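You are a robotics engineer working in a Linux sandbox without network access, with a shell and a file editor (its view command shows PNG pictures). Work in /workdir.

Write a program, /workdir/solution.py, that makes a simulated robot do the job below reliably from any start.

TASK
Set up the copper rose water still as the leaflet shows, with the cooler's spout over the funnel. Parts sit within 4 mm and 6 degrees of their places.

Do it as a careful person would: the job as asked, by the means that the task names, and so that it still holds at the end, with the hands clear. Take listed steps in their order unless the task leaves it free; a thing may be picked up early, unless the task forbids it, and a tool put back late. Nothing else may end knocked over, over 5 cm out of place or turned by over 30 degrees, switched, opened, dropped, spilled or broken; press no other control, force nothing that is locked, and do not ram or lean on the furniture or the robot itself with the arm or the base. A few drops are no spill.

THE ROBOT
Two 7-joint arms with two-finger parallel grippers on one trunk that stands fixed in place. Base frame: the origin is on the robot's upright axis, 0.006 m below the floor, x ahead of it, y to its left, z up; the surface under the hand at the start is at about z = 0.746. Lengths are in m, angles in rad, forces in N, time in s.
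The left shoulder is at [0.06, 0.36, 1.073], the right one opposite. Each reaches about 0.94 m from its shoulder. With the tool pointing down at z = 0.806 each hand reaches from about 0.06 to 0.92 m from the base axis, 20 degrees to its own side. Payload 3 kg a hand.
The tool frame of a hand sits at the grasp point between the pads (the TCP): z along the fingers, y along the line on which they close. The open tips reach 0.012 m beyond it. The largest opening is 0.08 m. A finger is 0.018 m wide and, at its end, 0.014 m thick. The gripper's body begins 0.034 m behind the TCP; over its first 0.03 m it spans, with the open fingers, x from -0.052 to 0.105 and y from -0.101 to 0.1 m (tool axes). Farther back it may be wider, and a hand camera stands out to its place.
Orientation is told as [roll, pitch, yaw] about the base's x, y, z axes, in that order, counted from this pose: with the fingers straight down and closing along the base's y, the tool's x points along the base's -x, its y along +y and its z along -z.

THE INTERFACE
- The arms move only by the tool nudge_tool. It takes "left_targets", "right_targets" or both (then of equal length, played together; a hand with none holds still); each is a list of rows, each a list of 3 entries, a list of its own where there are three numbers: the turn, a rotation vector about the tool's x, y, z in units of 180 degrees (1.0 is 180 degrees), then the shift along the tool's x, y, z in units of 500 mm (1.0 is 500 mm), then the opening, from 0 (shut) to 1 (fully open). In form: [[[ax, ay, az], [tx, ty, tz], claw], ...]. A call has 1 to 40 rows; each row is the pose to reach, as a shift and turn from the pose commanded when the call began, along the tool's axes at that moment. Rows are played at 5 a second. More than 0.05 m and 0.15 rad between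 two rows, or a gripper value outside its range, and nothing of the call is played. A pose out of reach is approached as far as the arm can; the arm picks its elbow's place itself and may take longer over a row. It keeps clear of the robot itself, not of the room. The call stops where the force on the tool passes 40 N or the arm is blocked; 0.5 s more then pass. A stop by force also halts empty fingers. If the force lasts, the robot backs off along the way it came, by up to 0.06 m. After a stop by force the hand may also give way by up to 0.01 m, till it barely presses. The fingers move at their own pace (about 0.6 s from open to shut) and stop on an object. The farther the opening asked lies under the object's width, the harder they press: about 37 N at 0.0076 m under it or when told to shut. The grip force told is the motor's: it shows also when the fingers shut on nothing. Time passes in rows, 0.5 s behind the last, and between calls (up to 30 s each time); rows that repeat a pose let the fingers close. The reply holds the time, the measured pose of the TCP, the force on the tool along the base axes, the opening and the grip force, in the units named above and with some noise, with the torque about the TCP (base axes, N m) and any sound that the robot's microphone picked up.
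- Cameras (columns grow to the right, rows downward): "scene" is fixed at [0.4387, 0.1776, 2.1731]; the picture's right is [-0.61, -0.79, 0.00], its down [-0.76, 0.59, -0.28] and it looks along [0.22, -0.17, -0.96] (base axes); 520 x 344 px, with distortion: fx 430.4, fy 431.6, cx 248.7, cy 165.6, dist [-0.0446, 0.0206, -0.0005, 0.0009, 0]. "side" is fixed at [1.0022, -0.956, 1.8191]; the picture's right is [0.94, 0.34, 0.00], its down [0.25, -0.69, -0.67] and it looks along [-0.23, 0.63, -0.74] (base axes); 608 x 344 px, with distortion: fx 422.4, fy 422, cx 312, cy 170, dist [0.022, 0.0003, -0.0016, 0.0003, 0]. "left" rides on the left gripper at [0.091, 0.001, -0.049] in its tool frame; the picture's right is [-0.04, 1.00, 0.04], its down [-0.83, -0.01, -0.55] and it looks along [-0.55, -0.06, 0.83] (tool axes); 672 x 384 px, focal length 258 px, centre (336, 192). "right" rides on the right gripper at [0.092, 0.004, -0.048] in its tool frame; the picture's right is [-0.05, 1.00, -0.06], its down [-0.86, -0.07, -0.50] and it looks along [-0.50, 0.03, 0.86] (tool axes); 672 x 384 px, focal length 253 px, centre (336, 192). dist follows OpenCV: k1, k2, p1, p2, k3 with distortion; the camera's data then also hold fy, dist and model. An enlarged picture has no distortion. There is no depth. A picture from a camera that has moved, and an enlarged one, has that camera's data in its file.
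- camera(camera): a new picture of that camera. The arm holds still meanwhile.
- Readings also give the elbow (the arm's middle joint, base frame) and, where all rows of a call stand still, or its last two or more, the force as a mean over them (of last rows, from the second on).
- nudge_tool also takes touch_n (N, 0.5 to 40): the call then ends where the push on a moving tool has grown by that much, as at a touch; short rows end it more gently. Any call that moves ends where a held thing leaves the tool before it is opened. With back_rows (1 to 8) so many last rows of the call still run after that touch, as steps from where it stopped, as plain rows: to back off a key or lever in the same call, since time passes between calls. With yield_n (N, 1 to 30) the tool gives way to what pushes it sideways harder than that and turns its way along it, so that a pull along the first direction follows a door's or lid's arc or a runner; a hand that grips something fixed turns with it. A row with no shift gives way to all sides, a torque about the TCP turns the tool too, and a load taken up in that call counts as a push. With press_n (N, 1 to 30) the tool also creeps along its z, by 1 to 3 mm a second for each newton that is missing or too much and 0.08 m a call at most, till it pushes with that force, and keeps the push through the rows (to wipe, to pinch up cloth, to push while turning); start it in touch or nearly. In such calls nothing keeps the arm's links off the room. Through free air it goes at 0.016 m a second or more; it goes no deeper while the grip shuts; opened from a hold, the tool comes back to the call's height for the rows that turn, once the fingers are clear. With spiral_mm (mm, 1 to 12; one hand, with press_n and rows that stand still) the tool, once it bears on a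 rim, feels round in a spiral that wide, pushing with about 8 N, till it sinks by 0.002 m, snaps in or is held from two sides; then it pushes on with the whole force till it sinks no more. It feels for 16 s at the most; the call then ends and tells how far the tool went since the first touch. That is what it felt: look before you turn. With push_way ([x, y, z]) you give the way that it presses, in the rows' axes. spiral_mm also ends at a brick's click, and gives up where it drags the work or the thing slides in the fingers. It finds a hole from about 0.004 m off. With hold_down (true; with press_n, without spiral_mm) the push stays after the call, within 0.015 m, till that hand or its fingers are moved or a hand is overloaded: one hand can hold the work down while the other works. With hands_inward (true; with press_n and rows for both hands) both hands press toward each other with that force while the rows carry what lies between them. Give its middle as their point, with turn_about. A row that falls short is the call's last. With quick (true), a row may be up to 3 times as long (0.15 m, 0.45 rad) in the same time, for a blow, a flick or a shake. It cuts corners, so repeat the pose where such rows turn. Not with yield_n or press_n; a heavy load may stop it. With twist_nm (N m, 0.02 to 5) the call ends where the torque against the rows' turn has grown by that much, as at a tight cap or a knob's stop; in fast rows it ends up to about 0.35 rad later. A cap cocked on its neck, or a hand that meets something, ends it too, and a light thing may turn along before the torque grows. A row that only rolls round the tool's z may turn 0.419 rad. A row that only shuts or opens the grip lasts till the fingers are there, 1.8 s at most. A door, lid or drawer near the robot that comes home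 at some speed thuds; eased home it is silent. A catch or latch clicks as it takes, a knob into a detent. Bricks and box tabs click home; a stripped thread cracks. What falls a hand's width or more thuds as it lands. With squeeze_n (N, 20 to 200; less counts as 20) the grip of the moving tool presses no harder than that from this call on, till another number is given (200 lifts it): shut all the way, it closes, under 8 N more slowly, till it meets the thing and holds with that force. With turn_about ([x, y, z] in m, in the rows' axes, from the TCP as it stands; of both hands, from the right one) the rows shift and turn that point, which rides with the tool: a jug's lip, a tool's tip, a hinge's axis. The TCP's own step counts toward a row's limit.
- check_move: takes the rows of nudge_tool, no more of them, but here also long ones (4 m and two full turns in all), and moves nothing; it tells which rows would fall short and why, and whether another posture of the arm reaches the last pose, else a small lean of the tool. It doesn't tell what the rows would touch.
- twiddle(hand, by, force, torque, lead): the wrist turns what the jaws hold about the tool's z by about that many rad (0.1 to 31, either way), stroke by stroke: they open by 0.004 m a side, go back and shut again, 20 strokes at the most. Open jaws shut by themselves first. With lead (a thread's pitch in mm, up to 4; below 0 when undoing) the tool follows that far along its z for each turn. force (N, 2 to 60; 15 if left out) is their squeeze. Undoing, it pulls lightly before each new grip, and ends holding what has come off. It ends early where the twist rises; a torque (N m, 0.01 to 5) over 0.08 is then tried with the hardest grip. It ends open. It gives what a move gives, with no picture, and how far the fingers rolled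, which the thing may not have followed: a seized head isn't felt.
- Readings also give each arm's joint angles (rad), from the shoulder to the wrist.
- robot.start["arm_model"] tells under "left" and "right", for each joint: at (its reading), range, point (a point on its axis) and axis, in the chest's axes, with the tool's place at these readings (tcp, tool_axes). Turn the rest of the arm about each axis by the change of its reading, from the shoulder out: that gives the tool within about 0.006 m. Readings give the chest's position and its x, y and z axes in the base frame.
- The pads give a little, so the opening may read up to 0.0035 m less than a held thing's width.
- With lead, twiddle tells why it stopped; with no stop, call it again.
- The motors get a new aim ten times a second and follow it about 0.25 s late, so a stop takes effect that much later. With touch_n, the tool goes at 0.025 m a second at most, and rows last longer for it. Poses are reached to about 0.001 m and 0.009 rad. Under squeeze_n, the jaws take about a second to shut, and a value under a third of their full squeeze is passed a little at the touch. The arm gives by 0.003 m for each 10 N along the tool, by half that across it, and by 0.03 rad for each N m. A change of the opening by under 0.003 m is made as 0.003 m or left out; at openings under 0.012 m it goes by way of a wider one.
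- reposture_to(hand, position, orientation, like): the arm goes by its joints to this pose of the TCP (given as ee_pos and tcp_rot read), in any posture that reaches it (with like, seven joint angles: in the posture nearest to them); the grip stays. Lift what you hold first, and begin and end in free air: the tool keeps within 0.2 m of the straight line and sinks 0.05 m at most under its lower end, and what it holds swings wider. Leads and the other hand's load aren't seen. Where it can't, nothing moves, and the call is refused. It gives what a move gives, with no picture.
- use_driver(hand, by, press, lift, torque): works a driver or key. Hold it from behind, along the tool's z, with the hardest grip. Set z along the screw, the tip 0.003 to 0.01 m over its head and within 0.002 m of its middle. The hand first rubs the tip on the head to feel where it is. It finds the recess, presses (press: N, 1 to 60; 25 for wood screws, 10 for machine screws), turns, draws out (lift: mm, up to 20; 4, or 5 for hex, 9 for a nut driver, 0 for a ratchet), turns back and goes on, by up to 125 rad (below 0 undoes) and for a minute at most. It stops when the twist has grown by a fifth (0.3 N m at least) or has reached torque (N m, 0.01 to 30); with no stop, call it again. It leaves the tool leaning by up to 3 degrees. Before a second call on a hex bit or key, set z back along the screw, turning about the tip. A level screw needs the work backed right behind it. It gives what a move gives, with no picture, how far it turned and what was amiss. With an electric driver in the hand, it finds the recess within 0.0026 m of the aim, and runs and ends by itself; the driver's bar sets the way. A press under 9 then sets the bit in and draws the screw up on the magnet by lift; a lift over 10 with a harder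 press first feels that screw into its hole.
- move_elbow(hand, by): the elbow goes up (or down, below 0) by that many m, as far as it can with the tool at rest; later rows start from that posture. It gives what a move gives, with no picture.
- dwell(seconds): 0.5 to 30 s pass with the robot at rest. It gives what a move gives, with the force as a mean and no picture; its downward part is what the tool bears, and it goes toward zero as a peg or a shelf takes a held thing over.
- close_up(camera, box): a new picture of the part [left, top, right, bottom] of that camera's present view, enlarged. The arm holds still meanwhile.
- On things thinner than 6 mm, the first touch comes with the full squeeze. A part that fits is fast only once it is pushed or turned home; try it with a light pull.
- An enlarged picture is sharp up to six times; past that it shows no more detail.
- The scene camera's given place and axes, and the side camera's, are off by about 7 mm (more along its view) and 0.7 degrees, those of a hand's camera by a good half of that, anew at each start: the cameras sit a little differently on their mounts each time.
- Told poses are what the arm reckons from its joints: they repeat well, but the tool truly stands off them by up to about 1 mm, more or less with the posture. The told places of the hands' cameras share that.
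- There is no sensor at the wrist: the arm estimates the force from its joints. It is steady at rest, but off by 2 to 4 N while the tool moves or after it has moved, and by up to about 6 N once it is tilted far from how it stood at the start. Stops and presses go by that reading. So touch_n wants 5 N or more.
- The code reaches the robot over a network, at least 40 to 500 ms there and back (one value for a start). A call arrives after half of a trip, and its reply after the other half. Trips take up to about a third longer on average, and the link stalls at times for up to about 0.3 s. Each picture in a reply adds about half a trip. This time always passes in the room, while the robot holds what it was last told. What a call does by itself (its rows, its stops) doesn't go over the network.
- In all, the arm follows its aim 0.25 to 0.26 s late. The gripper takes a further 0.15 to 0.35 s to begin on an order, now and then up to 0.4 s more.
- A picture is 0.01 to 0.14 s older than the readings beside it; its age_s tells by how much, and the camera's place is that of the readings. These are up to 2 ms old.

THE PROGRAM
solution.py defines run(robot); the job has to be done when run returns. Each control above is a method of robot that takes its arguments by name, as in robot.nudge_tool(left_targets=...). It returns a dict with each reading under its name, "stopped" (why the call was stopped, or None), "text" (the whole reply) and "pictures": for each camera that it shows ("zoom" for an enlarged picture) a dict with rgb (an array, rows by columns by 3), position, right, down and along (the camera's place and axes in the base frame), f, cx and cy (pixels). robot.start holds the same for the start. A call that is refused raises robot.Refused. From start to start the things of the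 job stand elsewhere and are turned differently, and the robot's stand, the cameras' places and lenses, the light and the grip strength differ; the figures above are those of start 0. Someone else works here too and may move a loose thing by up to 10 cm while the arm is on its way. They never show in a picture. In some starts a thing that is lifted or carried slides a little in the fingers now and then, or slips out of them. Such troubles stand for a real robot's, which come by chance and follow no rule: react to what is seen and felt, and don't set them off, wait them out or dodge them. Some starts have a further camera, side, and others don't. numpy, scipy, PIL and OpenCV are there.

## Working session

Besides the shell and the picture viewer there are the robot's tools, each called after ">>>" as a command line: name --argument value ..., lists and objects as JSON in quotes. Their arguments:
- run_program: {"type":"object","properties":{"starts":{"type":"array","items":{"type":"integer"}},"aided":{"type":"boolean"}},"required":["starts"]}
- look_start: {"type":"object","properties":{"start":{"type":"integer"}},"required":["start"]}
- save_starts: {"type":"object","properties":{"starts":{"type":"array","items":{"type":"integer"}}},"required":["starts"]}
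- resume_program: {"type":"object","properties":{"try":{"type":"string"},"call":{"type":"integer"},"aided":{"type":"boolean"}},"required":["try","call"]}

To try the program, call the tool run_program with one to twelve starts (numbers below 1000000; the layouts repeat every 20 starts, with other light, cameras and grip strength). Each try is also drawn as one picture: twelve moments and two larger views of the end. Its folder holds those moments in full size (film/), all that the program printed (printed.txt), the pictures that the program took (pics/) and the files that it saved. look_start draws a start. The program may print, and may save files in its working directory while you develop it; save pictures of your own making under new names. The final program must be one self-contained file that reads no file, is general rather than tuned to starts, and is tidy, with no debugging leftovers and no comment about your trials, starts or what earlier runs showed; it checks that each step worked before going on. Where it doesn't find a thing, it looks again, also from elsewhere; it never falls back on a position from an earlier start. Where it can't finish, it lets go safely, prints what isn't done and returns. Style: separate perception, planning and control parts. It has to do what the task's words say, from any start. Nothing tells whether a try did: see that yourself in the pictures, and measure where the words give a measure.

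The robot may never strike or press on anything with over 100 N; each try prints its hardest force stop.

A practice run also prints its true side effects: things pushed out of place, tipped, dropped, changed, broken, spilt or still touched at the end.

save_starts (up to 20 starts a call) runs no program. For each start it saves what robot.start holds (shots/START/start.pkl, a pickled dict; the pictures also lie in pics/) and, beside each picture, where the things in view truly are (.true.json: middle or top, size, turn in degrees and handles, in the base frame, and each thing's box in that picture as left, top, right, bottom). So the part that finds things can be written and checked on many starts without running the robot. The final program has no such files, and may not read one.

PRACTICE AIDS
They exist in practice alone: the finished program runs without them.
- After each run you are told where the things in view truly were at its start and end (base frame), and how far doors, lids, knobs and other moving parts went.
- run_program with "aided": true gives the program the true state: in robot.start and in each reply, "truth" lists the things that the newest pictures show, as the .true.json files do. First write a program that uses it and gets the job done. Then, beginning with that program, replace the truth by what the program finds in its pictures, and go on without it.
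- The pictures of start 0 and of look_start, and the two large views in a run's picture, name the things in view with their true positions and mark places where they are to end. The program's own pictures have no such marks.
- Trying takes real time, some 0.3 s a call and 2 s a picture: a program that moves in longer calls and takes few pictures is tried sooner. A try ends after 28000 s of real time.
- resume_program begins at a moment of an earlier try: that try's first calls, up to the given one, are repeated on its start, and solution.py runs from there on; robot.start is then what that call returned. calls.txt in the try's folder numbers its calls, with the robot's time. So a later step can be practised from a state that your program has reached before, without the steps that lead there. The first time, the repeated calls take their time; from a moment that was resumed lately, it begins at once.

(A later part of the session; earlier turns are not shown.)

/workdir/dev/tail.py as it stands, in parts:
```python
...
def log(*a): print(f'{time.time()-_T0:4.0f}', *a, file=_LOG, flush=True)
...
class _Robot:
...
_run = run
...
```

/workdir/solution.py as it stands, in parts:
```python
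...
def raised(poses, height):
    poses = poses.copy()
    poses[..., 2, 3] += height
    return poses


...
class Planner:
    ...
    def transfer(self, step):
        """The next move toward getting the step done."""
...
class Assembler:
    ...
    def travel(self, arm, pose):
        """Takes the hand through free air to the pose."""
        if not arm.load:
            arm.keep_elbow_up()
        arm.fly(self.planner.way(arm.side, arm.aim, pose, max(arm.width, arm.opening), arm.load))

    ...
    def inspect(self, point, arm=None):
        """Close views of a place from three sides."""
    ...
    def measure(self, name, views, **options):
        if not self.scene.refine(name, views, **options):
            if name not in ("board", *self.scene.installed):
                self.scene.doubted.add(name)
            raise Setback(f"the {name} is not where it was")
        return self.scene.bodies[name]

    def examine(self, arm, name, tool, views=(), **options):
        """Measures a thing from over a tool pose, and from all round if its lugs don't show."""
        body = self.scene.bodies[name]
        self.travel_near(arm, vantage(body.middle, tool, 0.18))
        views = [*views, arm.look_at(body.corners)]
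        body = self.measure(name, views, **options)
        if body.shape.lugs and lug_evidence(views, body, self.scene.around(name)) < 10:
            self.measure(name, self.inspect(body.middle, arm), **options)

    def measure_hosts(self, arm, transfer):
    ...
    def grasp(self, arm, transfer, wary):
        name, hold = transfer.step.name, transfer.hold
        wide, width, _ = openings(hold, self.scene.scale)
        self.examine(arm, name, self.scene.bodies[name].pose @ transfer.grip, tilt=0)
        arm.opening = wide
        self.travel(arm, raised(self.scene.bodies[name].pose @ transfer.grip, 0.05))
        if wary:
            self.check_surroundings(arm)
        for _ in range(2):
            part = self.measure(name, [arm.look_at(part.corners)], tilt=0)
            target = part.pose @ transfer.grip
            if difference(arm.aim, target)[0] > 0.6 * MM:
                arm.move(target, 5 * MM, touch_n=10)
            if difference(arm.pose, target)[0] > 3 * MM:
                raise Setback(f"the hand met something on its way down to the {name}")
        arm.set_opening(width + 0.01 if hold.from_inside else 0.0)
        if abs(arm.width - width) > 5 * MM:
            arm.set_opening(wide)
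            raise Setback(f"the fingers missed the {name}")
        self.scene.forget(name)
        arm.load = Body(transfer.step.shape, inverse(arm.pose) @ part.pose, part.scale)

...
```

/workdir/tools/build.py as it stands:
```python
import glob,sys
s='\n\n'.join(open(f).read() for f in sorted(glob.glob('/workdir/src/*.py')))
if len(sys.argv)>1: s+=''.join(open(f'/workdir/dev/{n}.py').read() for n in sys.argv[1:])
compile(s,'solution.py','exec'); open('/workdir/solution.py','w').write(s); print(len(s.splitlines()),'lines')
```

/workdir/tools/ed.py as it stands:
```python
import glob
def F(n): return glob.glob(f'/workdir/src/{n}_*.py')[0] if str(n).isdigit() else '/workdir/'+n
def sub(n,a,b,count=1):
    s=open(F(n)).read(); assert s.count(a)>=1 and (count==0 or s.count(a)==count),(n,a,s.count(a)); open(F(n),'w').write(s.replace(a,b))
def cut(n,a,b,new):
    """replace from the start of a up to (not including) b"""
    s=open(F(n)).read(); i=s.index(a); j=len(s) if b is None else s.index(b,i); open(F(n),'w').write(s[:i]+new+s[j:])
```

>>> run_program --starts '[1008,2009,3015,4018,5014,8019]' --aided true

```text
start 1008: the program crashed; ended at 180 s after 66 calls; force stops 0; side effects: none; picture: runs/019_start1008/film.png
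truly, at the start (base frame, m): spirit burner middle [0.732, 0.128, 0.763], turned -85.0 degrees; tripod leg middle [0.642, 0.175, 0.791], turned -16.0 degrees; tripod leg middle [0.642, 0.133, 0.791], turned -48.0 degrees; tripod leg middle [0.642, 0.092, 0.791], turned 96.0 degrees; tripod ring middle [0.846, 0.154, 0.749], turned -59.0 degrees; copper boiler middle [0.874, 0.308, 0.777], turned -100.0 degrees; sieve plate middle [0.591, -0.017, 0.777], turned -84.0 degrees; copper column middle [0.778, 0.325, 0.773], turned -85.0 degrees; petal sieve middle [0.742, -0.42, 0.769], turned -92.0 degrees; copper dome middle [0.604, -0.126, 0.774], turned -88.0 degrees; wooden pillar middle [0.588, -0.322, 0.808], turned 25.0 degrees; blue phial middle [0.692, -0.545, 0.773], turned -57.0 degrees; small funnel middle [0.602, -0.385, 0.771], turned 11.0 degrees; copper cooler middle [0.632, -0.224, 0.779], turned -86.0 degrees; cooling coil middle [0.654, 0.254, 0.783], turned -84.0 degrees; swan neck pipe middle [0.82, -0.429, 0.794], turned -92.0 degrees
truly, at the end (base frame, m): spirit burner middle [0.732, 0.128, 0.763], turned -85.0 degrees; tripod leg middle [0.642, 0.175, 0.791], turned -16.0 degrees; tripod leg middle [0.642, 0.133, 0.791], turned -48.0 degrees; tripod leg middle [0.642, 0.092, 0.791], turned 96.0 degrees; tripod ring middle [0.846, 0.154, 0.749], turned -59.0 degrees; copper boiler middle [0.874, 0.308, 0.777], turned -100.0 degrees; sieve plate middle [0.591, -0.017, 0.777], turned -84.0 degrees; copper column middle [0.778, 0.325, 0.773], turned -85.0 degrees; petal sieve middle [0.742, -0.42, 0.769], turned -92.0 degrees; copper dome middle [0.604, -0.126, 0.774], turned -88.0 degrees; wooden pillar middle [0.588, -0.322, 0.808], turned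 25.0 degrees; blue phial middle [0.692, -0.545, 0.773], turned -57.0 degrees; small funnel middle [0.602, -0.385, 0.771], turned 11.0 degrees; copper cooler middle [0.632, -0.224, 0.779], turned -86.0 degrees; cooling coil middle [0.654, 0.254, 0.783], turned -84.0 degrees; swan neck pipe middle [0.82, -0.429, 0.794], turned -92.0 degrees
Traceback (most recent call last):
  File "solution.py", line 2195, in run
    try: _run(_Robot(robot))
         ~~~~^^^^^^^^^^^^^^^
  File "solution.py", line 2089, in run
    done = assembler.build()
  File "solution.py", line 2072, in build
    self.advance(self.scene.undone[0], wary=not unsure)
    ~~~~~~~~~~~~^^^^^^^^^^^^^^^^^^^^^^^^^^^^^^^^^^^^^^^
  File "solution.py", line 2039, in advance
    self.carry_out(transfer, wary)
    ~~~~~~~~~~~~~~^^^^^^^^^^^^^^^^
  File "solution.py", line 2119, in <lambda>
    old = getattr(cls, name); setattr(cls, name, lambda s, *a, **k: f(old, s, *a, **k))
                                                                    ~^^^^^^^^^^^^^^^^^
  File "solution.py", line 2157, in _
    log('==', t.step.name, t.side, f'hold {t.step.holds.index(t.hold) if t.hold in t.step.holds else 9} cost {t.cost:.1f}', 'pitch,yaw', s.arms[t.side].linkage.values(s.scene.bodies[t.step.name].pose @ t.grip)[4:] / DEG, '' if t.spot is None else f'SPOT {t.spot[:3,3]*1e3}', *t.sliding); return old(s, t, *a, **k)
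                                                                                                                                                                                                                                                                                                       ~~~^^^^^^^^^^^^^^^
  File "solution.py", line 1985, in carry_out
    self.grasp(arm, transfer, wary)
    ~~~~~~~~~~^^^^^^^^^^^^^^^^^^^^^
  File "solution.py", line 1892, in grasp
    part = self.measure(name, [arm.look_at(part.corners)], tilt=0)
                                           ^^^^
UnboundLocalError: cannot access local variable 'part' where it is not associated with a value

start 2009: the program crashed; ended at 199 s after 63 calls; force stops 0; side effects: none; picture: runs/019_start2009/film.png
truly, at the start (base frame, m): spirit burner middle [0.721, 0.112, 0.763], turned -60.0 degrees; tripod leg middle [0.813, -0.432, 0.793], turned -171.0 degrees; tripod leg middle [0.812, -0.475, 0.793], turned 113.0 degrees; tripod leg middle [0.81, -0.519, 0.793], turned 49.0 degrees; tripod ring middle [0.835, 0.099, 0.748], turned -94.0 degrees; copper boiler middle [0.904, 0.279, 0.778], turned -103.0 degrees; sieve plate middle [0.712, 0.316, 0.778], turned -99.0 degrees; copper column middle [0.752, 0.219, 0.774], turned -88.0 degrees; petal sieve middle [0.638, -0.146, 0.77], turned -67.0 degrees; copper dome middle [0.718, -0.553, 0.774], turned -98.0 degrees; wooden pillar middle [0.625, 0.187, 0.81], turned -10.0 degrees; blue phial middle [0.667, -0.462, 0.774], turned -115.0 degrees; small funnel middle [0.623, 0.119, 0.772], turned 102.0 degrees; copper cooler middle [0.68, -0.363, 0.78], turned -100.0 degrees; cooling coil middle [0.609, -0.034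, 0.785], turned -115.0 degrees; swan neck pipe middle [0.586, -0.339, 0.796], turned -117.0 degrees
truly, at the end (base frame, m): spirit burner middle [0.721, 0.112, 0.763], turned -60.0 degrees; tripod leg middle [0.813, -0.432, 0.793], turned -171.0 degrees; tripod leg middle [0.812, -0.475, 0.793], turned 113.0 degrees; tripod leg middle [0.81, -0.519, 0.793], turned 49.0 degrees; tripod ring middle [0.835, 0.099, 0.748], turned -94.0 degrees; copper boiler middle [0.904, 0.279, 0.778], turned -103.0 degrees; sieve plate middle [0.712, 0.316, 0.778], turned -99.0 degrees; copper column middle [0.752, 0.219, 0.774], turned -88.0 degrees; petal sieve middle [0.638, -0.146, 0.77], turned -67.0 degrees; copper dome middle [0.718, -0.553, 0.774], turned -98.0 degrees; wooden pillar middle [0.625, 0.187, 0.81], turned -10.0 degrees; blue phial middle [0.667, -0.462, 0.774], turned -115.0 degrees; small funnel middle [0.623, 0.119, 0.772], turned 102.0 degrees; copper cooler middle [0.68, -0.363, 0.78], turned -100.0 degrees; cooling coil middle [0.609, -0.034, 0.785], turned -115.0 degrees; swan neck pipe middle [0.586, -0.339, 0.796], turned -117.0 degrees
Traceback (most recent call last):
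  File "solution.py", line 2195, in run
    try: _run(_Robot(robot))
         ~~~~^^^^^^^^^^^^^^^
  File "solution.py", line 2089, in run
    done = assembler.build()
  File "solution.py", line 2072, in build
    self.advance(self.scene.undone[0], wary=not unsure)
    ~~~~~~~~~~~~^^^^^^^^^^^^^^^^^^^^^^^^^^^^^^^^^^^^^^^
  File "solution.py", line 2039, in advance
    self.carry_out(transfer, wary)
    ~~~~~~~~~~~~~~^^^^^^^^^^^^^^^^
  File "solution.py", line 2119, in <lambda>
    old = getattr(cls, name); setattr(cls, name, lambda s, *a, **k: f(old, s, *a, **k))
                                                                    ~^^^^^^^^^^^^^^^^^
  File "solution.py", line 2157, in _
    log('==', t.step.name, t.side, f'hold {t.step.holds.index(t.hold) if t.hold in t.step.holds else 9} cost {t.cost:.1f}', 'pitch,yaw', s.arms[t.side].linkage.values(s.scene.bodies[t.step.name].pose @ t.grip)[4:] / DEG, '' if t.spot is None else f'SPOT {t.spot[:3,3]*1e3}', *t.sliding); return old(s, t, *a, **k)
                                                                                                                                                                                                                                                                                                       ~~~^^^^^^^^^^^^^^^
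  File "solution.py", line 1985, in carry_out
    self.grasp(arm, transfer, wary)
    ~~~~~~~~~~^^^^^^^^^^^^^^^^^^^^^
  File "solution.py", line 1892, in grasp
    part = self.measure(name, [arm.look_at(part.corners)], tilt=0)
                                           ^^^^
UnboundLocalError: cannot access local variable 'part' where it is not associated with a value

start 3015: the program crashed; ended at 170 s after 55 calls; force stops 0; side effects: none; picture: runs/019_start3015/film.png
truly, at the start (base frame, m): spirit burner middle [0.721, 0.231, 0.758], turned -62.0 degrees; tripod leg middle [0.61, 0.212, 0.787], turned 105.0 degrees; tripod leg middle [0.62, 0.171, 0.787], turned 117.0 degrees; tripod leg middle [0.63, 0.13, 0.787], turned -124.0 degrees; tripod ring middle [0.924, 0.166, 0.744], turned -68.0 degrees; copper boiler middle [0.853, 0.316, 0.773], turned -105.0 degrees; sieve plate middle [0.72, -0.384, 0.773], turned -92.0 degrees; copper column middle [0.767, 0.322, 0.768], turned -65.0 degrees; petal sieve middle [0.678, -0.096, 0.764], turned -114.0 degrees; copper dome middle [0.632, 0.358, 0.769], turned -97.0 degrees; wooden pillar middle [0.656, -0.2, 0.803], turned -97.0 degrees; blue phial middle [0.64, 0.078, 0.768], turned -109.0 degrees; small funnel middle [0.668, -0.264, 0.766], turned 71.0 degrees; copper cooler middle [0.787, -0.267, 0.774], turned -94.0 degrees; cooling coil middle [0.822, -0.473, 0.779], turned -104.0 degrees; swan neck pipe middle [0.899, -0.319, 0.789], turned -69.0 degrees
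truly, at the end (base frame, m): spirit burner middle [0.721, 0.231, 0.758], turned -62.0 degrees; tripod leg middle [0.61, 0.212, 0.787], turned 105.0 degrees; tripod leg middle [0.62, 0.171, 0.787], turned 117.0 degrees; tripod leg middle [0.63, 0.13, 0.787], turned -124.0 degrees; tripod ring middle [0.924, 0.166, 0.744], turned -68.0 degrees; copper boiler middle [0.853, 0.316, 0.773], turned -105.0 degrees; sieve plate middle [0.72, -0.384, 0.773], turned -92.0 degrees; copper column middle [0.767, 0.322, 0.768], turned -65.0 degrees; petal sieve middle [0.678, -0.096, 0.764], turned -114.0 degrees; copper dome middle [0.632, 0.358, 0.769], turned -97.0 degrees; wooden pillar middle [0.656, -0.2, 0.803], turned -97.0 degrees; blue phial middle [0.64, 0.078, 0.768], turned -109.0 degrees; small funnel middle [0.668, -0.264, 0.766], turned 71.0 degrees; copper cooler middle [0.787, -0.267, 0.774], turned -94.0 degrees; cooling coil middle [0.822, -0.473, 0.779], turned -104.0 degrees; swan neck pipe middle [0.899, -0.319, 0.789], turned -69.0 degrees
Traceback (most recent call last):
  File "solution.py", line 2195, in run
    try: _run(_Robot(robot))
         ~~~~^^^^^^^^^^^^^^^
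  File "solution.py", line 2089, in run
    done = assembler.build()
  File "solution.py", line 2067, in build
    self.prepare()
    ~~~~~~~~~~~~^^
  File "solution.py", line 2050, in prepare
    self.carry_out(slide)
    ~~~~~~~~~~~~~~^^^^^^^
  File "solution.py", line 2119, in <lambda>
    old = getattr(cls, name); setattr(cls, name, lambda s, *a, **k: f(old, s, *a, **k))
                                                                    ~^^^^^^^^^^^^^^^^^
  File "solution.py", line 2157, in _
    log('==', t.step.name, t.side, f'hold {t.step.holds.index(t.hold) if t.hold in t.step.holds else 9} cost {t.cost:.1f}', 'pitch,yaw', s.arms[t.side].linkage.values(s.scene.bodies[t.step.name].pose @ t.grip)[4:] / DEG, '' if t.spot is None else f'SPOT {t.spot[:3,3]*1e3}', *t.sliding); return old(s, t, *a, **k)
                                                                                                                                                                                                                                                                                                       ~~~^^^^^^^^^^^^^^^
  File "solution.py", line 1985, in carry_out
    self.grasp(arm, transfer, wary)
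    ~~~~~~~~~~^^^^^^^^^^^^^^^^^^^^^
  File "solution.py", line 1892, in grasp
    part = self.measure(name, [arm.look_at(part.corners)], tilt=0)
                                           ^^^^
UnboundLocalError: cannot access local variable 'part' where it is not associated with a value

start 4018: the program crashed; ended at 173 s after 56 calls; force stops 0; side effects: none; picture: runs/019_start4018/film.png
truly, at the start (base frame, m): spirit burner middle [0.617, 0.378, 0.769], turned -131.0 degrees; tripod leg middle [0.626, 0.28, 0.798], turned -176.0 degrees; tripod leg middle [0.633, 0.238, 0.798], turned 19.0 degrees; tripod leg middle [0.641, 0.196, 0.798], turned 118.0 degrees; tripod ring middle [0.887, 0.214, 0.754], turned -99.0 degrees; copper boiler middle [0.743, 0.315, 0.784], turned -135.0 degrees; sieve plate middle [0.68, 0.063, 0.784], turned -77.0 degrees; copper column middle [0.857, 0.385, 0.779], turned -69.0 degrees; petal sieve middle [0.65, -0.106, 0.775], turned -74.0 degrees; copper dome middle [0.727, 0.154, 0.78], turned -89.0 degrees; wooden pillar middle [0.64, -0.318, 0.815], turned -17.0 degrees; blue phial middle [0.678, -0.488, 0.779], turned -72.0 degrees; small funnel middle [0.638, -0.251, 0.777], turned -18.0 degrees; copper cooler middle [0.724, -0.316, 0.785], turned -82.0 degrees; cooling coil middle [0.769, -0.384, 0.79], turned -84.0 degrees; swan neck pipe middle [0.848, -0.407, 0.801], turned 78.0 degrees
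truly, at the end (base frame, m): spirit burner middle [0.617, 0.378, 0.769], turned -131.0 degrees; tripod leg middle [0.626, 0.28, 0.798], turned -176.0 degrees; tripod leg middle [0.633, 0.238, 0.798], turned 19.0 degrees; tripod leg middle [0.641, 0.196, 0.798], turned 118.0 degrees; tripod ring middle [0.887, 0.214, 0.754], turned -99.0 degrees; copper boiler middle [0.743, 0.315, 0.784], turned -135.0 degrees; sieve plate middle [0.68, 0.063, 0.784], turned -77.0 degrees; copper column middle [0.857, 0.385, 0.779], turned -69.0 degrees; petal sieve middle [0.65, -0.106, 0.775], turned -74.0 degrees; copper dome middle [0.727, 0.154, 0.78], turned -89.0 degrees; wooden pillar middle [0.64, -0.318, 0.815], turned -17.0 degrees; blue phial middle [0.678, -0.488, 0.779], turned -72.0 degrees; small funnel middle [0.638, -0.251, 0.777], turned -18.0 degrees; copper cooler middle [0.724, -0.316, 0.785], turned -82.0 degrees; cooling coil middle [0.769, -0.384, 0.79], turned -84.0 degrees; swan neck pipe middle [0.848, -0.407, 0.801], turned 78.0 degrees
Traceback (most recent call last):
  File "solution.py", line 2195, in run
    try: _run(_Robot(robot))
         ~~~~^^^^^^^^^^^^^^^
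  File "solution.py", line 2089, in run
    done = assembler.build()
  File "solution.py", line 2067, in build
    self.prepare()
    ~~~~~~~~~~~~^^
  File "solution.py", line 2050, in prepare
    self.carry_out(slide)
    ~~~~~~~~~~~~~~^^^^^^^
  File "solution.py", line 2119, in <lambda>
    old = getattr(cls, name); setattr(cls, name, lambda s, *a, **k: f(old, s, *a, **k))
                                                                    ~^^^^^^^^^^^^^^^^^
  File "solution.py", line 2157, in _
    log('==', t.step.name, t.side, f'hold {t.step.holds.index(t.hold) if t.hold in t.step.holds else 9} cost {t.cost:.1f}', 'pitch,yaw', s.arms[t.side].linkage.values(s.scene.bodies[t.step.name].pose @ t.grip)[4:] / DEG, '' if t.spot is None else f'SPOT {t.spot[:3,3]*1e3}', *t.sliding); return old(s, t, *a, **k)
                                                                                                                                                                                                                                                                                                       ~~~^^^^^^^^^^^^^^^
  File "solution.py", line 1985, in carry_out
    self.grasp(arm, transfer, wary)
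    ~~~~~~~~~~^^^^^^^^^^^^^^^^^^^^^
  File "solution.py", line 1892, in grasp
    part = self.measure(name, [arm.look_at(part.corners)], tilt=0)
                                           ^^^^
UnboundLocalError: cannot access local variable 'part' where it is not associated with a value

start 5014: the program crashed; ended at 194 s after 62 calls; force stops 0; side effects: none; picture: runs/019_start5014/film.png
truly, at the start (base frame, m): spirit burner middle [0.648, 0.23, 0.768], turned -55.0 degrees; tripod leg middle [0.67, 0.129, 0.798], turned -97.0 degrees; tripod leg middle [0.644, 0.093, 0.798], turned 78.0 degrees; tripod leg middle [0.618, 0.057, 0.798], turned -114.0 degrees; tripod ring middle [0.886, 0.102, 0.753], turned -106.0 degrees; copper boiler middle [0.889, 0.218, 0.784], turned -123.0 degrees; sieve plate middle [0.633, -0.026, 0.784], turned -93.0 degrees; copper column middle [0.773, 0.079, 0.779], turned -89.0 degrees; petal sieve middle [0.621, -0.167, 0.775], turned -114.0 degrees; copper dome middle [0.621, -0.473, 0.78], turned -102.0 degrees; wooden pillar middle [0.649, -0.377, 0.816], turned -32.0 degrees; blue phial middle [0.703, -0.504, 0.779], turned -81.0 degrees; small funnel middle [0.626, -0.312, 0.777], turned 38.0 degrees; copper cooler middle [0.726, -0.404, 0.785], turned -119.0 degrees; cooling coil middle [0.729, 0.19, 0.79], turned -122.0 degrees; swan neck pipe middle [0.834, -0.522, 0.801], turned 67.0 degrees
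truly, at the end (base frame, m): spirit burner middle [0.648, 0.23, 0.768], turned -55.0 degrees; tripod leg middle [0.67, 0.129, 0.798], turned -97.0 degrees; tripod leg middle [0.644, 0.093, 0.798], turned 78.0 degrees; tripod leg middle [0.618, 0.057, 0.798], turned -114.0 degrees; tripod ring middle [0.886, 0.102, 0.753], turned -106.0 degrees; copper boiler middle [0.889, 0.218, 0.784], turned -123.0 degrees; sieve plate middle [0.633, -0.026, 0.784], turned -93.0 degrees; copper column middle [0.773, 0.079, 0.779], turned -89.0 degrees; petal sieve middle [0.621, -0.167, 0.775], turned -114.0 degrees; copper dome middle [0.621, -0.473, 0.78], turned -102.0 degrees; wooden pillar middle [0.649, -0.377, 0.816], turned -32.0 degrees; blue phial middle [0.703, -0.504, 0.779], turned -81.0 degrees; small funnel middle [0.626, -0.312, 0.777], turned 38.0 degrees; copper cooler middle [0.726, -0.404, 0.785], turned -119.0 degrees; cooling coil middle [0.729, 0.19, 0.79], turned -122.0 degrees; swan neck pipe middle [0.834, -0.522, 0.801], turned 67.0 degrees
Traceback (most recent call last):
  File "solution.py", line 2195, in run
    try: _run(_Robot(robot))
         ~~~~^^^^^^^^^^^^^^^
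  File "solution.py", line 2089, in run
    done = assembler.build()
  File "solution.py", line 2072, in build
    self.advance(self.scene.undone[0], wary=not unsure)
    ~~~~~~~~~~~~^^^^^^^^^^^^^^^^^^^^^^^^^^^^^^^^^^^^^^^
  File "solution.py", line 2039, in advance
    self.carry_out(transfer, wary)
    ~~~~~~~~~~~~~~^^^^^^^^^^^^^^^^
  File "solution.py", line 2119, in <lambda>
    old = getattr(cls, name); setattr(cls, name, lambda s, *a, **k: f(old, s, *a, **k))
                                                                    ~^^^^^^^^^^^^^^^^^
  File "solution.py", line 2157, in _
    log('==', t.step.name, t.side, f'hold {t.step.holds.index(t.hold) if t.hold in t.step.holds else 9} cost {t.cost:.1f}', 'pitch,yaw', s.arms[t.side].linkage.values(s.scene.bodies[t.step.name].pose @ t.grip)[4:] / DEG, '' if t.spot is None else f'SPOT {t.spot[:3,3]*1e3}', *t.sliding); return old(s, t, *a, **k)
                                                                                                                                                                                                                                                                                                       ~~~^^^^^^^^^^^^^^^
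  File "solution.py", line 1985, in carry_out
    self.grasp(arm, transfer, wary)
    ~~~~~~~~~~^^^^^^^^^^^^^^^^^^^^^
  File "solution.py", line 1892, in grasp
    part = self.measure(name, [arm.look_at(part.corners)], tilt=0)
                                           ^^^^
UnboundLocalError: cannot access local variable 'part' where it is not associated with a value

start 8019: the program crashed; ended at 180 s after 60 calls; force stops 0; side effects: none; picture: runs/019_start8019/film.png
truly, at the start (base frame, m): spirit burner middle [0.682, 0.221, 0.753], turned -90.0 degrees; tripod leg middle [0.606, 0.291, 0.783], turned 35.0 degrees; tripod leg middle [0.603, 0.249, 0.783], turned 24.0 degrees; tripod leg middle [0.601, 0.206, 0.783], turned 134.0 degrees; tripod ring middle [0.827, 0.239, 0.739], turned -114.0 degrees; copper boiler middle [0.822, 0.367, 0.768], turned -77.0 degrees; sieve plate middle [0.659, 0.11, 0.768], turned -95.0 degrees; copper column middle [0.693, 0.339, 0.764], turned -125.0 degrees; petal sieve middle [0.594, -0.07, 0.76], turned -75.0 degrees; copper dome middle [0.725, 0.431, 0.765], turned -97.0 degrees; wooden pillar middle [0.612, -0.423, 0.8], turned 129.0 degrees; blue phial middle [0.751, -0.428, 0.764], turned -102.0 degrees; small funnel middle [0.611, -0.357, 0.762], turned -72.0 degrees; copper cooler middle [0.621, -0.177, 0.77], turned -91.0 degrees; cooling coil middle [0.757, -0.256, 0.775], turned -108.0 degrees; swan neck pipe middle [0.881, -0.353, 0.785], turned 119.0 degrees
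truly, at the end (base frame, m): spirit burner middle [0.682, 0.221, 0.753], turned -90.0 degrees; tripod leg middle [0.606, 0.291, 0.783], turned 35.0 degrees; tripod leg middle [0.603, 0.249, 0.783], turned 24.0 degrees; tripod leg middle [0.601, 0.206, 0.783], turned 134.0 degrees; tripod ring middle [0.827, 0.239, 0.739], turned -114.0 degrees; copper boiler middle [0.822, 0.367, 0.768], turned -77.0 degrees; sieve plate middle [0.659, 0.11, 0.768], turned -95.0 degrees; copper column middle [0.693, 0.339, 0.764], turned -125.0 degrees; petal sieve middle [0.594, -0.07, 0.76], turned -75.0 degrees; copper dome middle [0.725, 0.431, 0.765], turned -97.0 degrees; wooden pillar middle [0.612, -0.423, 0.8], turned 129.0 degrees; blue phial middle [0.751, -0.428, 0.764], turned -102.0 degrees; small funnel middle [0.611, -0.357, 0.762], turned -72.0 degrees; copper cooler middle [0.621, -0.177, 0.77], turned -91.0 degrees; cooling coil middle [0.757, -0.256, 0.775], turned -108.0 degrees; swan neck pipe middle [0.881, -0.353, 0.785], turned 119.0 degrees
Traceback (most recent call last):
  File "solution.py", line 2195, in run
    try: _run(_Robot(robot))
         ~~~~^^^^^^^^^^^^^^^
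  File "solution.py", line 2089, in run
    done = assembler.build()
  File "solution.py", line 2067, in build
    self.prepare()
    ~~~~~~~~~~~~^^
  File "solution.py", line 2050, in prepare
    self.carry_out(slide)
    ~~~~~~~~~~~~~~^^^^^^^
  File "solution.py", line 2119, in <lambda>
    old = getattr(cls, name); setattr(cls, name, lambda s, *a, **k: f(old, s, *a, **k))
                                                                    ~^^^^^^^^^^^^^^^^^
  File "solution.py", line 2157, in _
    log('==', t.step.name, t.side, f'hold {t.step.holds.index(t.hold) if t.hold in t.step.holds else 9} cost {t.cost:.1f}', 'pitch,yaw', s.arms[t.side].linkage.values(s.scene.bodies[t.step.name].pose @ t.grip)[4:] / DEG, '' if t.spot is None else f'SPOT {t.spot[:3,3]*1e3}', *t.sliding); return old(s, t, *a, **k)
                                                                                                                                                                                                                                                                                                       ~~~^^^^^^^^^^^^^^^
  File "solution.py", line 1985, in carry_out
    self.grasp(arm, transfer, wary)
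    ~~~~~~~~~~^^^^^^^^^^^^^^^^^^^^^
  File "solution.py", line 1892, in grasp
    part = self.measure(name, [arm.look_at(part.corners)], tilt=0)
                                           ^^^^
UnboundLocalError: cannot access local variable 'part' where it is not associated with a value
```

```bash
cd /workdir && cat > /tmp/e.py <<'E'
from ed import *
sub(80,'''        self.examine(arm, name, self.scene.bodies[name].pose @ transfer.grip, tilt=0)
        arm.opening = wide
        self.travel(arm, raised(self.scene.bodies[name].pose @ transfer.grip, 0.05))
''','''        part = self.examine(arm, name, self.scene.bodies[name].pose @ transfer.grip, tilt=0)
        arm.opening = wide
        self.travel(arm, raised(part.pose @ transfer.grip, 0.05))
''')
sub(80,'''            self.measure(name, self.inspect(body.middle, arm), **options)
''','''            body = self.measure(name, self.inspect(body.middle, arm), **options)
        return body
''')
sub('dev/tail.py','''    try: _run(_Robot(robot))
''','''    try: _run(_Robot(robot))
    except Exception as e: log('NOTE CRASH', repr(e), '\\n', traceback.format_exc()); print('CRASH', repr(e))
''')
E
PYTHONPATH=tools python /tmp/e.py; python tools/build.py tail; python -m pyflakes solution.py 2>&1 | head -3; python -m pylint --version 2>&1 | head -1; grep -h "mv c" runs/019_start1008/log.txt | grep "133[0-9]\.\|1329\." | cut -c1-170 | head -4; rm -rf runs/019_*
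```

```text
2198 lines
python3.13: No module named pyflakes
python3.13: No module named pylint
   2      mv c1 t5 r n21  [ 449.6 -360.2 1330.3] [0. 0. 0.] F [ 0.1 -0.9 -1. ] w 79.9 q [ 0.1 -0.5 -0.   1.9 -0.   1.7  0. ] 
  21      mv c15 t37 l n24  [ 450.1  359.7 1330.7] [0.  0.2 0.4] F [-0.6 -0.1  0.4] w 79.9 q [ 0.5 -0.5 -0.3  1.9 -0.2  1.8  0.2] 
  74      mv c40 t101 r n22  [ 449.7 -360.1 1329.6] [ 0.1 -0.1 -0.1] F [ 2.1 -1.9  1.1] w 79.9 q [ 0.4 -0.5 -0.3  1.9 -0.1  1.7  0.1] 
```

>>> run_program --starts '[1008,2009,3015,4018]' --aided true

```text
start 1008: the program ran to its end; ended at 2144 s after 781 calls; force stops 0; side effects: sl pot is still touched; picture: runs/020_start1008/film.png
truly, at the start (base frame, m): spirit burner middle [0.732, 0.128, 0.763], turned -85.0 degrees; tripod leg middle [0.642, 0.175, 0.791], turned -16.0 degrees; tripod leg middle [0.642, 0.133, 0.791], turned -48.0 degrees; tripod leg middle [0.642, 0.092, 0.791], turned 96.0 degrees; tripod ring middle [0.846, 0.154, 0.749], turned -59.0 degrees; copper boiler middle [0.874, 0.308, 0.777], turned -100.0 degrees; sieve plate middle [0.591, -0.017, 0.777], turned -84.0 degrees; copper column middle [0.778, 0.325, 0.773], turned -85.0 degrees; petal sieve middle [0.742, -0.42, 0.769], turned -92.0 degrees; copper dome middle [0.604, -0.126, 0.774], turned -88.0 degrees; wooden pillar middle [0.588, -0.322, 0.808], turned 25.0 degrees; blue phial middle [0.692, -0.545, 0.773], turned -57.0 degrees; small funnel middle [0.602, -0.385, 0.771], turned 11.0 degrees; copper cooler middle [0.632, -0.224, 0.779], turned -86.0 degrees; cooling coil middle [0.654, 0.254, 0.783], turned -84.0 degrees; swan neck pipe middle [0.82, -0.429, 0.794], turned -92.0 degrees
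truly, at the end (base frame, m): spirit burner middle [0.757, -0.05, 0.783], turned 59.0 degrees; tripod leg middle [0.743, -0.096, 0.791], turned 19.0 degrees; tripod leg middle [0.723, -0.015, 0.791], turned -132.0 degrees; tripod leg middle [0.803, -0.037, 0.791], turned 93.0 degrees; tripod ring middle [0.764, -0.048, 0.828], turned -76.0 degrees; copper boiler middle [0.448, -0.36, 1.287], turned 125.0 degrees; sieve plate middle [0.455, -0.359, 1.29], turned -83.0 degrees; copper column middle [0.778, 0.325, 0.773], turned -85.0 degrees; petal sieve middle [0.742, -0.42, 0.769], turned -92.0 degrees; copper dome middle [0.604, -0.126, 0.774], turned -88.0 degrees; wooden pillar middle [0.588, -0.322, 0.808], turned 25.0 degrees; blue phial middle [0.692, -0.545, 0.773], turned -57.0 degrees; small funnel middle [0.602, -0.385, 0.771], turned 11.0 degrees; copper cooler middle [0.632, -0.224, 0.779], turned -86.0 degrees; cooling coil middle [0.654, 0.254, 0.783], turned -84.0 degrees; swan neck pipe middle [0.82, -0.429, 0.794], turned -92.0 degrees
Setback: the left hand was stopped on its way.
Setback: dropped for a test.
Setback: dropped for a test.
Setback: the sieve plate is not where it was.
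Setback: the sieve plate was not found.
Setback: no hand can bring the sieve plate to its place.
Setback: the sieve plate was not found.
Setback: the left hand was stopped on its way.
Setback: the left hand was stopped on its way.
Setback: the left hand was stopped on its way.
Setback: the left hand was stopped on its way.
The hands are not parked: the left hand was stopped on its way.
Not done: sieve plate, column, petal sieve, dome, phial, pillar, funnel, cooler, coil, pipe, thermometer.

start 2009: the program ran to its end; ended at 2991 s after 1081 calls; force stops 0; side effects: sl coil on the floor; picture: runs/020_start2009/film.png
truly, at the start (base frame, m): spirit burner middle [0.721, 0.112, 0.763], turned -60.0 degrees; tripod leg middle [0.813, -0.432, 0.793], turned -171.0 degrees; tripod leg middle [0.812, -0.475, 0.793], turned 113.0 degrees; tripod leg middle [0.81, -0.519, 0.793], turned 49.0 degrees; tripod ring middle [0.835, 0.099, 0.748], turned -94.0 degrees; copper boiler middle [0.904, 0.279, 0.778], turned -103.0 degrees; sieve plate middle [0.712, 0.316, 0.778], turned -99.0 degrees; copper column middle [0.752, 0.219, 0.774], turned -88.0 degrees; petal sieve middle [0.638, -0.146, 0.77], turned -67.0 degrees; copper dome middle [0.718, -0.553, 0.774], turned -98.0 degrees; wooden pillar middle [0.625, 0.187, 0.81], turned -10.0 degrees; blue phial middle [0.667, -0.462, 0.774], turned -115.0 degrees; small funnel middle [0.623, 0.119, 0.772], turned 102.0 degrees; copper cooler middle [0.68, -0.363, 0.78], turned -100.0 degrees; cooling coil middle [0.609, -0.034, 0.785], turned -115.0 degrees; swan neck pipe middle [0.586, -0.339, 0.796], turned -117.0 degrees
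truly, at the end (base frame, m): spirit burner middle [0.804, -0.058, 0.784], turned 155.0 degrees; tripod leg middle [0.79, -0.009, 0.793], turned -145.0 degrees; tripod leg middle [0.768, -0.093, 0.793], turned 140.0 degrees; tripod leg middle [0.852, -0.07, 0.793], turned -16.0 degrees; tripod ring middle [0.801, -0.05, 0.832], turned 15.0 degrees; copper boiler middle [0.804, -0.058, 0.86], turned -138.0 degrees; copper column middle [0.803, -0.058, 0.913], turned 27.0 degrees; petal sieve middle [0.803, -0.058, 0.93], turned 155.0 degrees; copper dome middle [0.803, -0.058, 0.962], turned 97.0 degrees; wooden pillar middle [0.773, -0.174, 0.808], turned 28.0 degrees; blue phial middle [0.757, -0.233, 0.795], turned -145.0 degrees; small funnel middle [0.756, -0.233, 0.83], turned 99.0 degrees; copper cooler middle [0.768, -0.191, 0.893], turned -105.0 degrees; cooling coil middle [0.499, 0.187, 0.045], turned 49.0 degrees; swan neck pipe middle [0.586, -0.339, 0.796], turned -117.0 degrees; thermometer middle [0.621, 0.056, 0.764], turned 7.0 degrees
Setback: dropped for a test.
Setback: dropped for a test.
Setback: the petal sieve is not where it was.
Setback: dropped for a test.
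Setback: dropped for a test.
Setback: no hand can bring the coil to its place.
Setback: no hand can bring the coil to its place.
Setback: no hand can bring the coil to its place.
Setback: no hand can bring the coil to its place.
Setback: no hand can bring the coil to its place.
Setback: no hand can bring the coil to its place.
Setback: no hand can bring the coil to its place.
Not done: coil, pipe, thermometer.

start 3015: the program ran to its end; ended at 2123 s after 897 calls; force stops 0; side effects: none; picture: runs/020_start3015/film.png
truly, at the start (base frame, m): spirit burner middle [0.721, 0.231, 0.758], turned -62.0 degrees; tripod leg middle [0.61, 0.212, 0.787], turned 105.0 degrees; tripod leg middle [0.62, 0.171, 0.787], turned 117.0 degrees; tripod leg middle [0.63, 0.13, 0.787], turned -124.0 degrees; tripod ring middle [0.924, 0.166, 0.744], turned -68.0 degrees; copper boiler middle [0.853, 0.316, 0.773], turned -105.0 degrees; sieve plate middle [0.72, -0.384, 0.773], turned -92.0 degrees; copper column middle [0.767, 0.322, 0.768], turned -65.0 degrees; petal sieve middle [0.678, -0.096, 0.764], turned -114.0 degrees; copper dome middle [0.632, 0.358, 0.769], turned -97.0 degrees; wooden pillar middle [0.656, -0.2, 0.803], turned -97.0 degrees; blue phial middle [0.64, 0.078, 0.768], turned -109.0 degrees; small funnel middle [0.668, -0.264, 0.766], turned 71.0 degrees; copper cooler middle [0.787, -0.267, 0.774], turned -94.0 degrees; cooling coil middle [0.822, -0.473, 0.779], turned -104.0 degrees; swan neck pipe middle [0.899, -0.319, 0.789], turned -69.0 degrees
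truly, at the end (base frame, m): spirit burner middle [0.808, 0.042, 0.778], turned -102.0 degrees; tripod leg middle [0.762, 0.06, 0.787], turned -177.0 degrees; tripod leg middle [0.816, -0.006, 0.787], turned -10.0 degrees; tripod ring middle [0.809, 0.035, 0.824], turned -171.0 degrees; copper boiler middle [0.809, 0.042, 0.851], turned -145.0 degrees; sieve plate middle [0.81, 0.042, 0.855], turned 101.0 degrees; copper column middle [0.808, 0.042, 0.902], turned 101.0 degrees; petal sieve middle [0.809, 0.042, 0.919], turned -84.0 degrees; copper dome middle [0.807, 0.042, 0.95], turned 62.0 degrees; wooden pillar middle [0.656, -0.2, 0.803], turned -97.0 degrees; blue phial middle [0.698, 0.448, 0.768], turned 168.0 degrees; small funnel middle [0.668, -0.264, 0.766], turned 71.0 degrees; copper cooler middle [0.787, -0.267, 0.774], turned -94.0 degrees; cooling coil middle [0.822, -0.473, 0.779], turned -104.0 degrees; swan neck pipe middle [0.899, -0.319, 0.789], turned -69.0 degrees; thermometer middle [0.679, -0.324, 0.759], turned -68.0 degrees
Setback: dropped for a test.
Setback: the hand met something on its way down to the third leg.
Setback: the hand met something on its way down to the third leg.
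Setback: the hand met something on its way down to the third leg.
Setback: dropped for a test.
Setback: no hand can bring the phial to its place.
Setback: no hand can bring the phial to its place.
Setback: no hand can bring the phial to its place.
Setback: no hand can bring the phial to its place.
Setback: no hand can bring the phial to its place.
Setback: no hand can bring the phial to its place.
Setback: the left hand was stopped on its way.
Setback: the left hand was stopped on its way.
The hands are not parked: the left hand was stopped on its way.
Not done: phial, pillar, funnel, cooler, coil, pipe, thermometer.

start 4018: the program ran to its end; ended at 1994 s after 855 calls; force stops 0; side effects: none; picture: runs/020_start4018/film.png
truly, at the start (base frame, m): spirit burner middle [0.617, 0.378, 0.769], turned -131.0 degrees; tripod leg middle [0.626, 0.28, 0.798], turned -176.0 degrees; tripod leg middle [0.633, 0.238, 0.798], turned 19.0 degrees; tripod leg middle [0.641, 0.196, 0.798], turned 118.0 degrees; tripod ring middle [0.887, 0.214, 0.754], turned -99.0 degrees; copper boiler middle [0.743, 0.315, 0.784], turned -135.0 degrees; sieve plate middle [0.68, 0.063, 0.784], turned -77.0 degrees; copper column middle [0.857, 0.385, 0.779], turned -69.0 degrees; petal sieve middle [0.65, -0.106, 0.775], turned -74.0 degrees; copper dome middle [0.727, 0.154, 0.78], turned -89.0 degrees; wooden pillar middle [0.64, -0.318, 0.815], turned -17.0 degrees; blue phial middle [0.678, -0.488, 0.779], turned -72.0 degrees; small funnel middle [0.638, -0.251, 0.777], turned -18.0 degrees; copper cooler middle [0.724, -0.316, 0.785], turned -82.0 degrees; cooling coil middle [0.769, -0.384, 0.79], turned -84.0 degrees; swan neck pipe middle [0.848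, -0.407, 0.801], turned 78.0 degrees
truly, at the end (base frame, m): spirit burner middle [0.829, 0.025, 0.789], turned 90.0 degrees; tripod leg middle [0.879, 0.027, 0.798], turned -100.0 degrees; tripod leg middle [0.804, 0.069, 0.798], turned 98.0 degrees; tripod leg middle [0.805, -0.017, 0.798], turned 139.0 degrees; tripod ring middle [0.837, 0.026, 0.836], turned -89.0 degrees; copper boiler middle [0.83, 0.027, 0.864], turned 25.0 degrees; sieve plate middle [0.83, 0.028, 0.867], turned 85.0 degrees; copper column middle [0.83, 0.026, 0.916], turned -147.0 degrees; petal sieve middle [0.83, 0.026, 0.933], turned -7.0 degrees; copper dome middle [0.83, 0.026, 0.964], turned 85.0 degrees; wooden pillar middle [0.83, -0.092, 0.813], turned -59.0 degrees; blue phial middle [0.831, -0.153, 0.8], turned -142.0 degrees; small funnel middle [0.703, -0.245, 0.767], turned -156.0 degrees; copper cooler middle [0.724, -0.316, 0.785], turned -82.0 degrees; cooling coil middle [0.769, -0.384, 0.79], turned -84.0 degrees; swan neck pipe middle [0.848, -0.407, 0.801], turned 78.0 degrees
Setback: the board is not where it was.
Setback: dropped for a test.
Setback: dropped for a test.
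Setback: dropped for a test.
Setback: no hand can bring the funnel to its place.
Setback: no hand can bring the funnel to its place.
Setback: no hand can bring the funnel to its place.
Setback: no hand can bring the funnel to its place.
Setback: no hand can bring the funnel to its place.
Setback: no hand can bring the funnel to its place.
Setback: no hand can bring the funnel to its place.
Not done: funnel, cooler, coil, pipe, thermometer.
```

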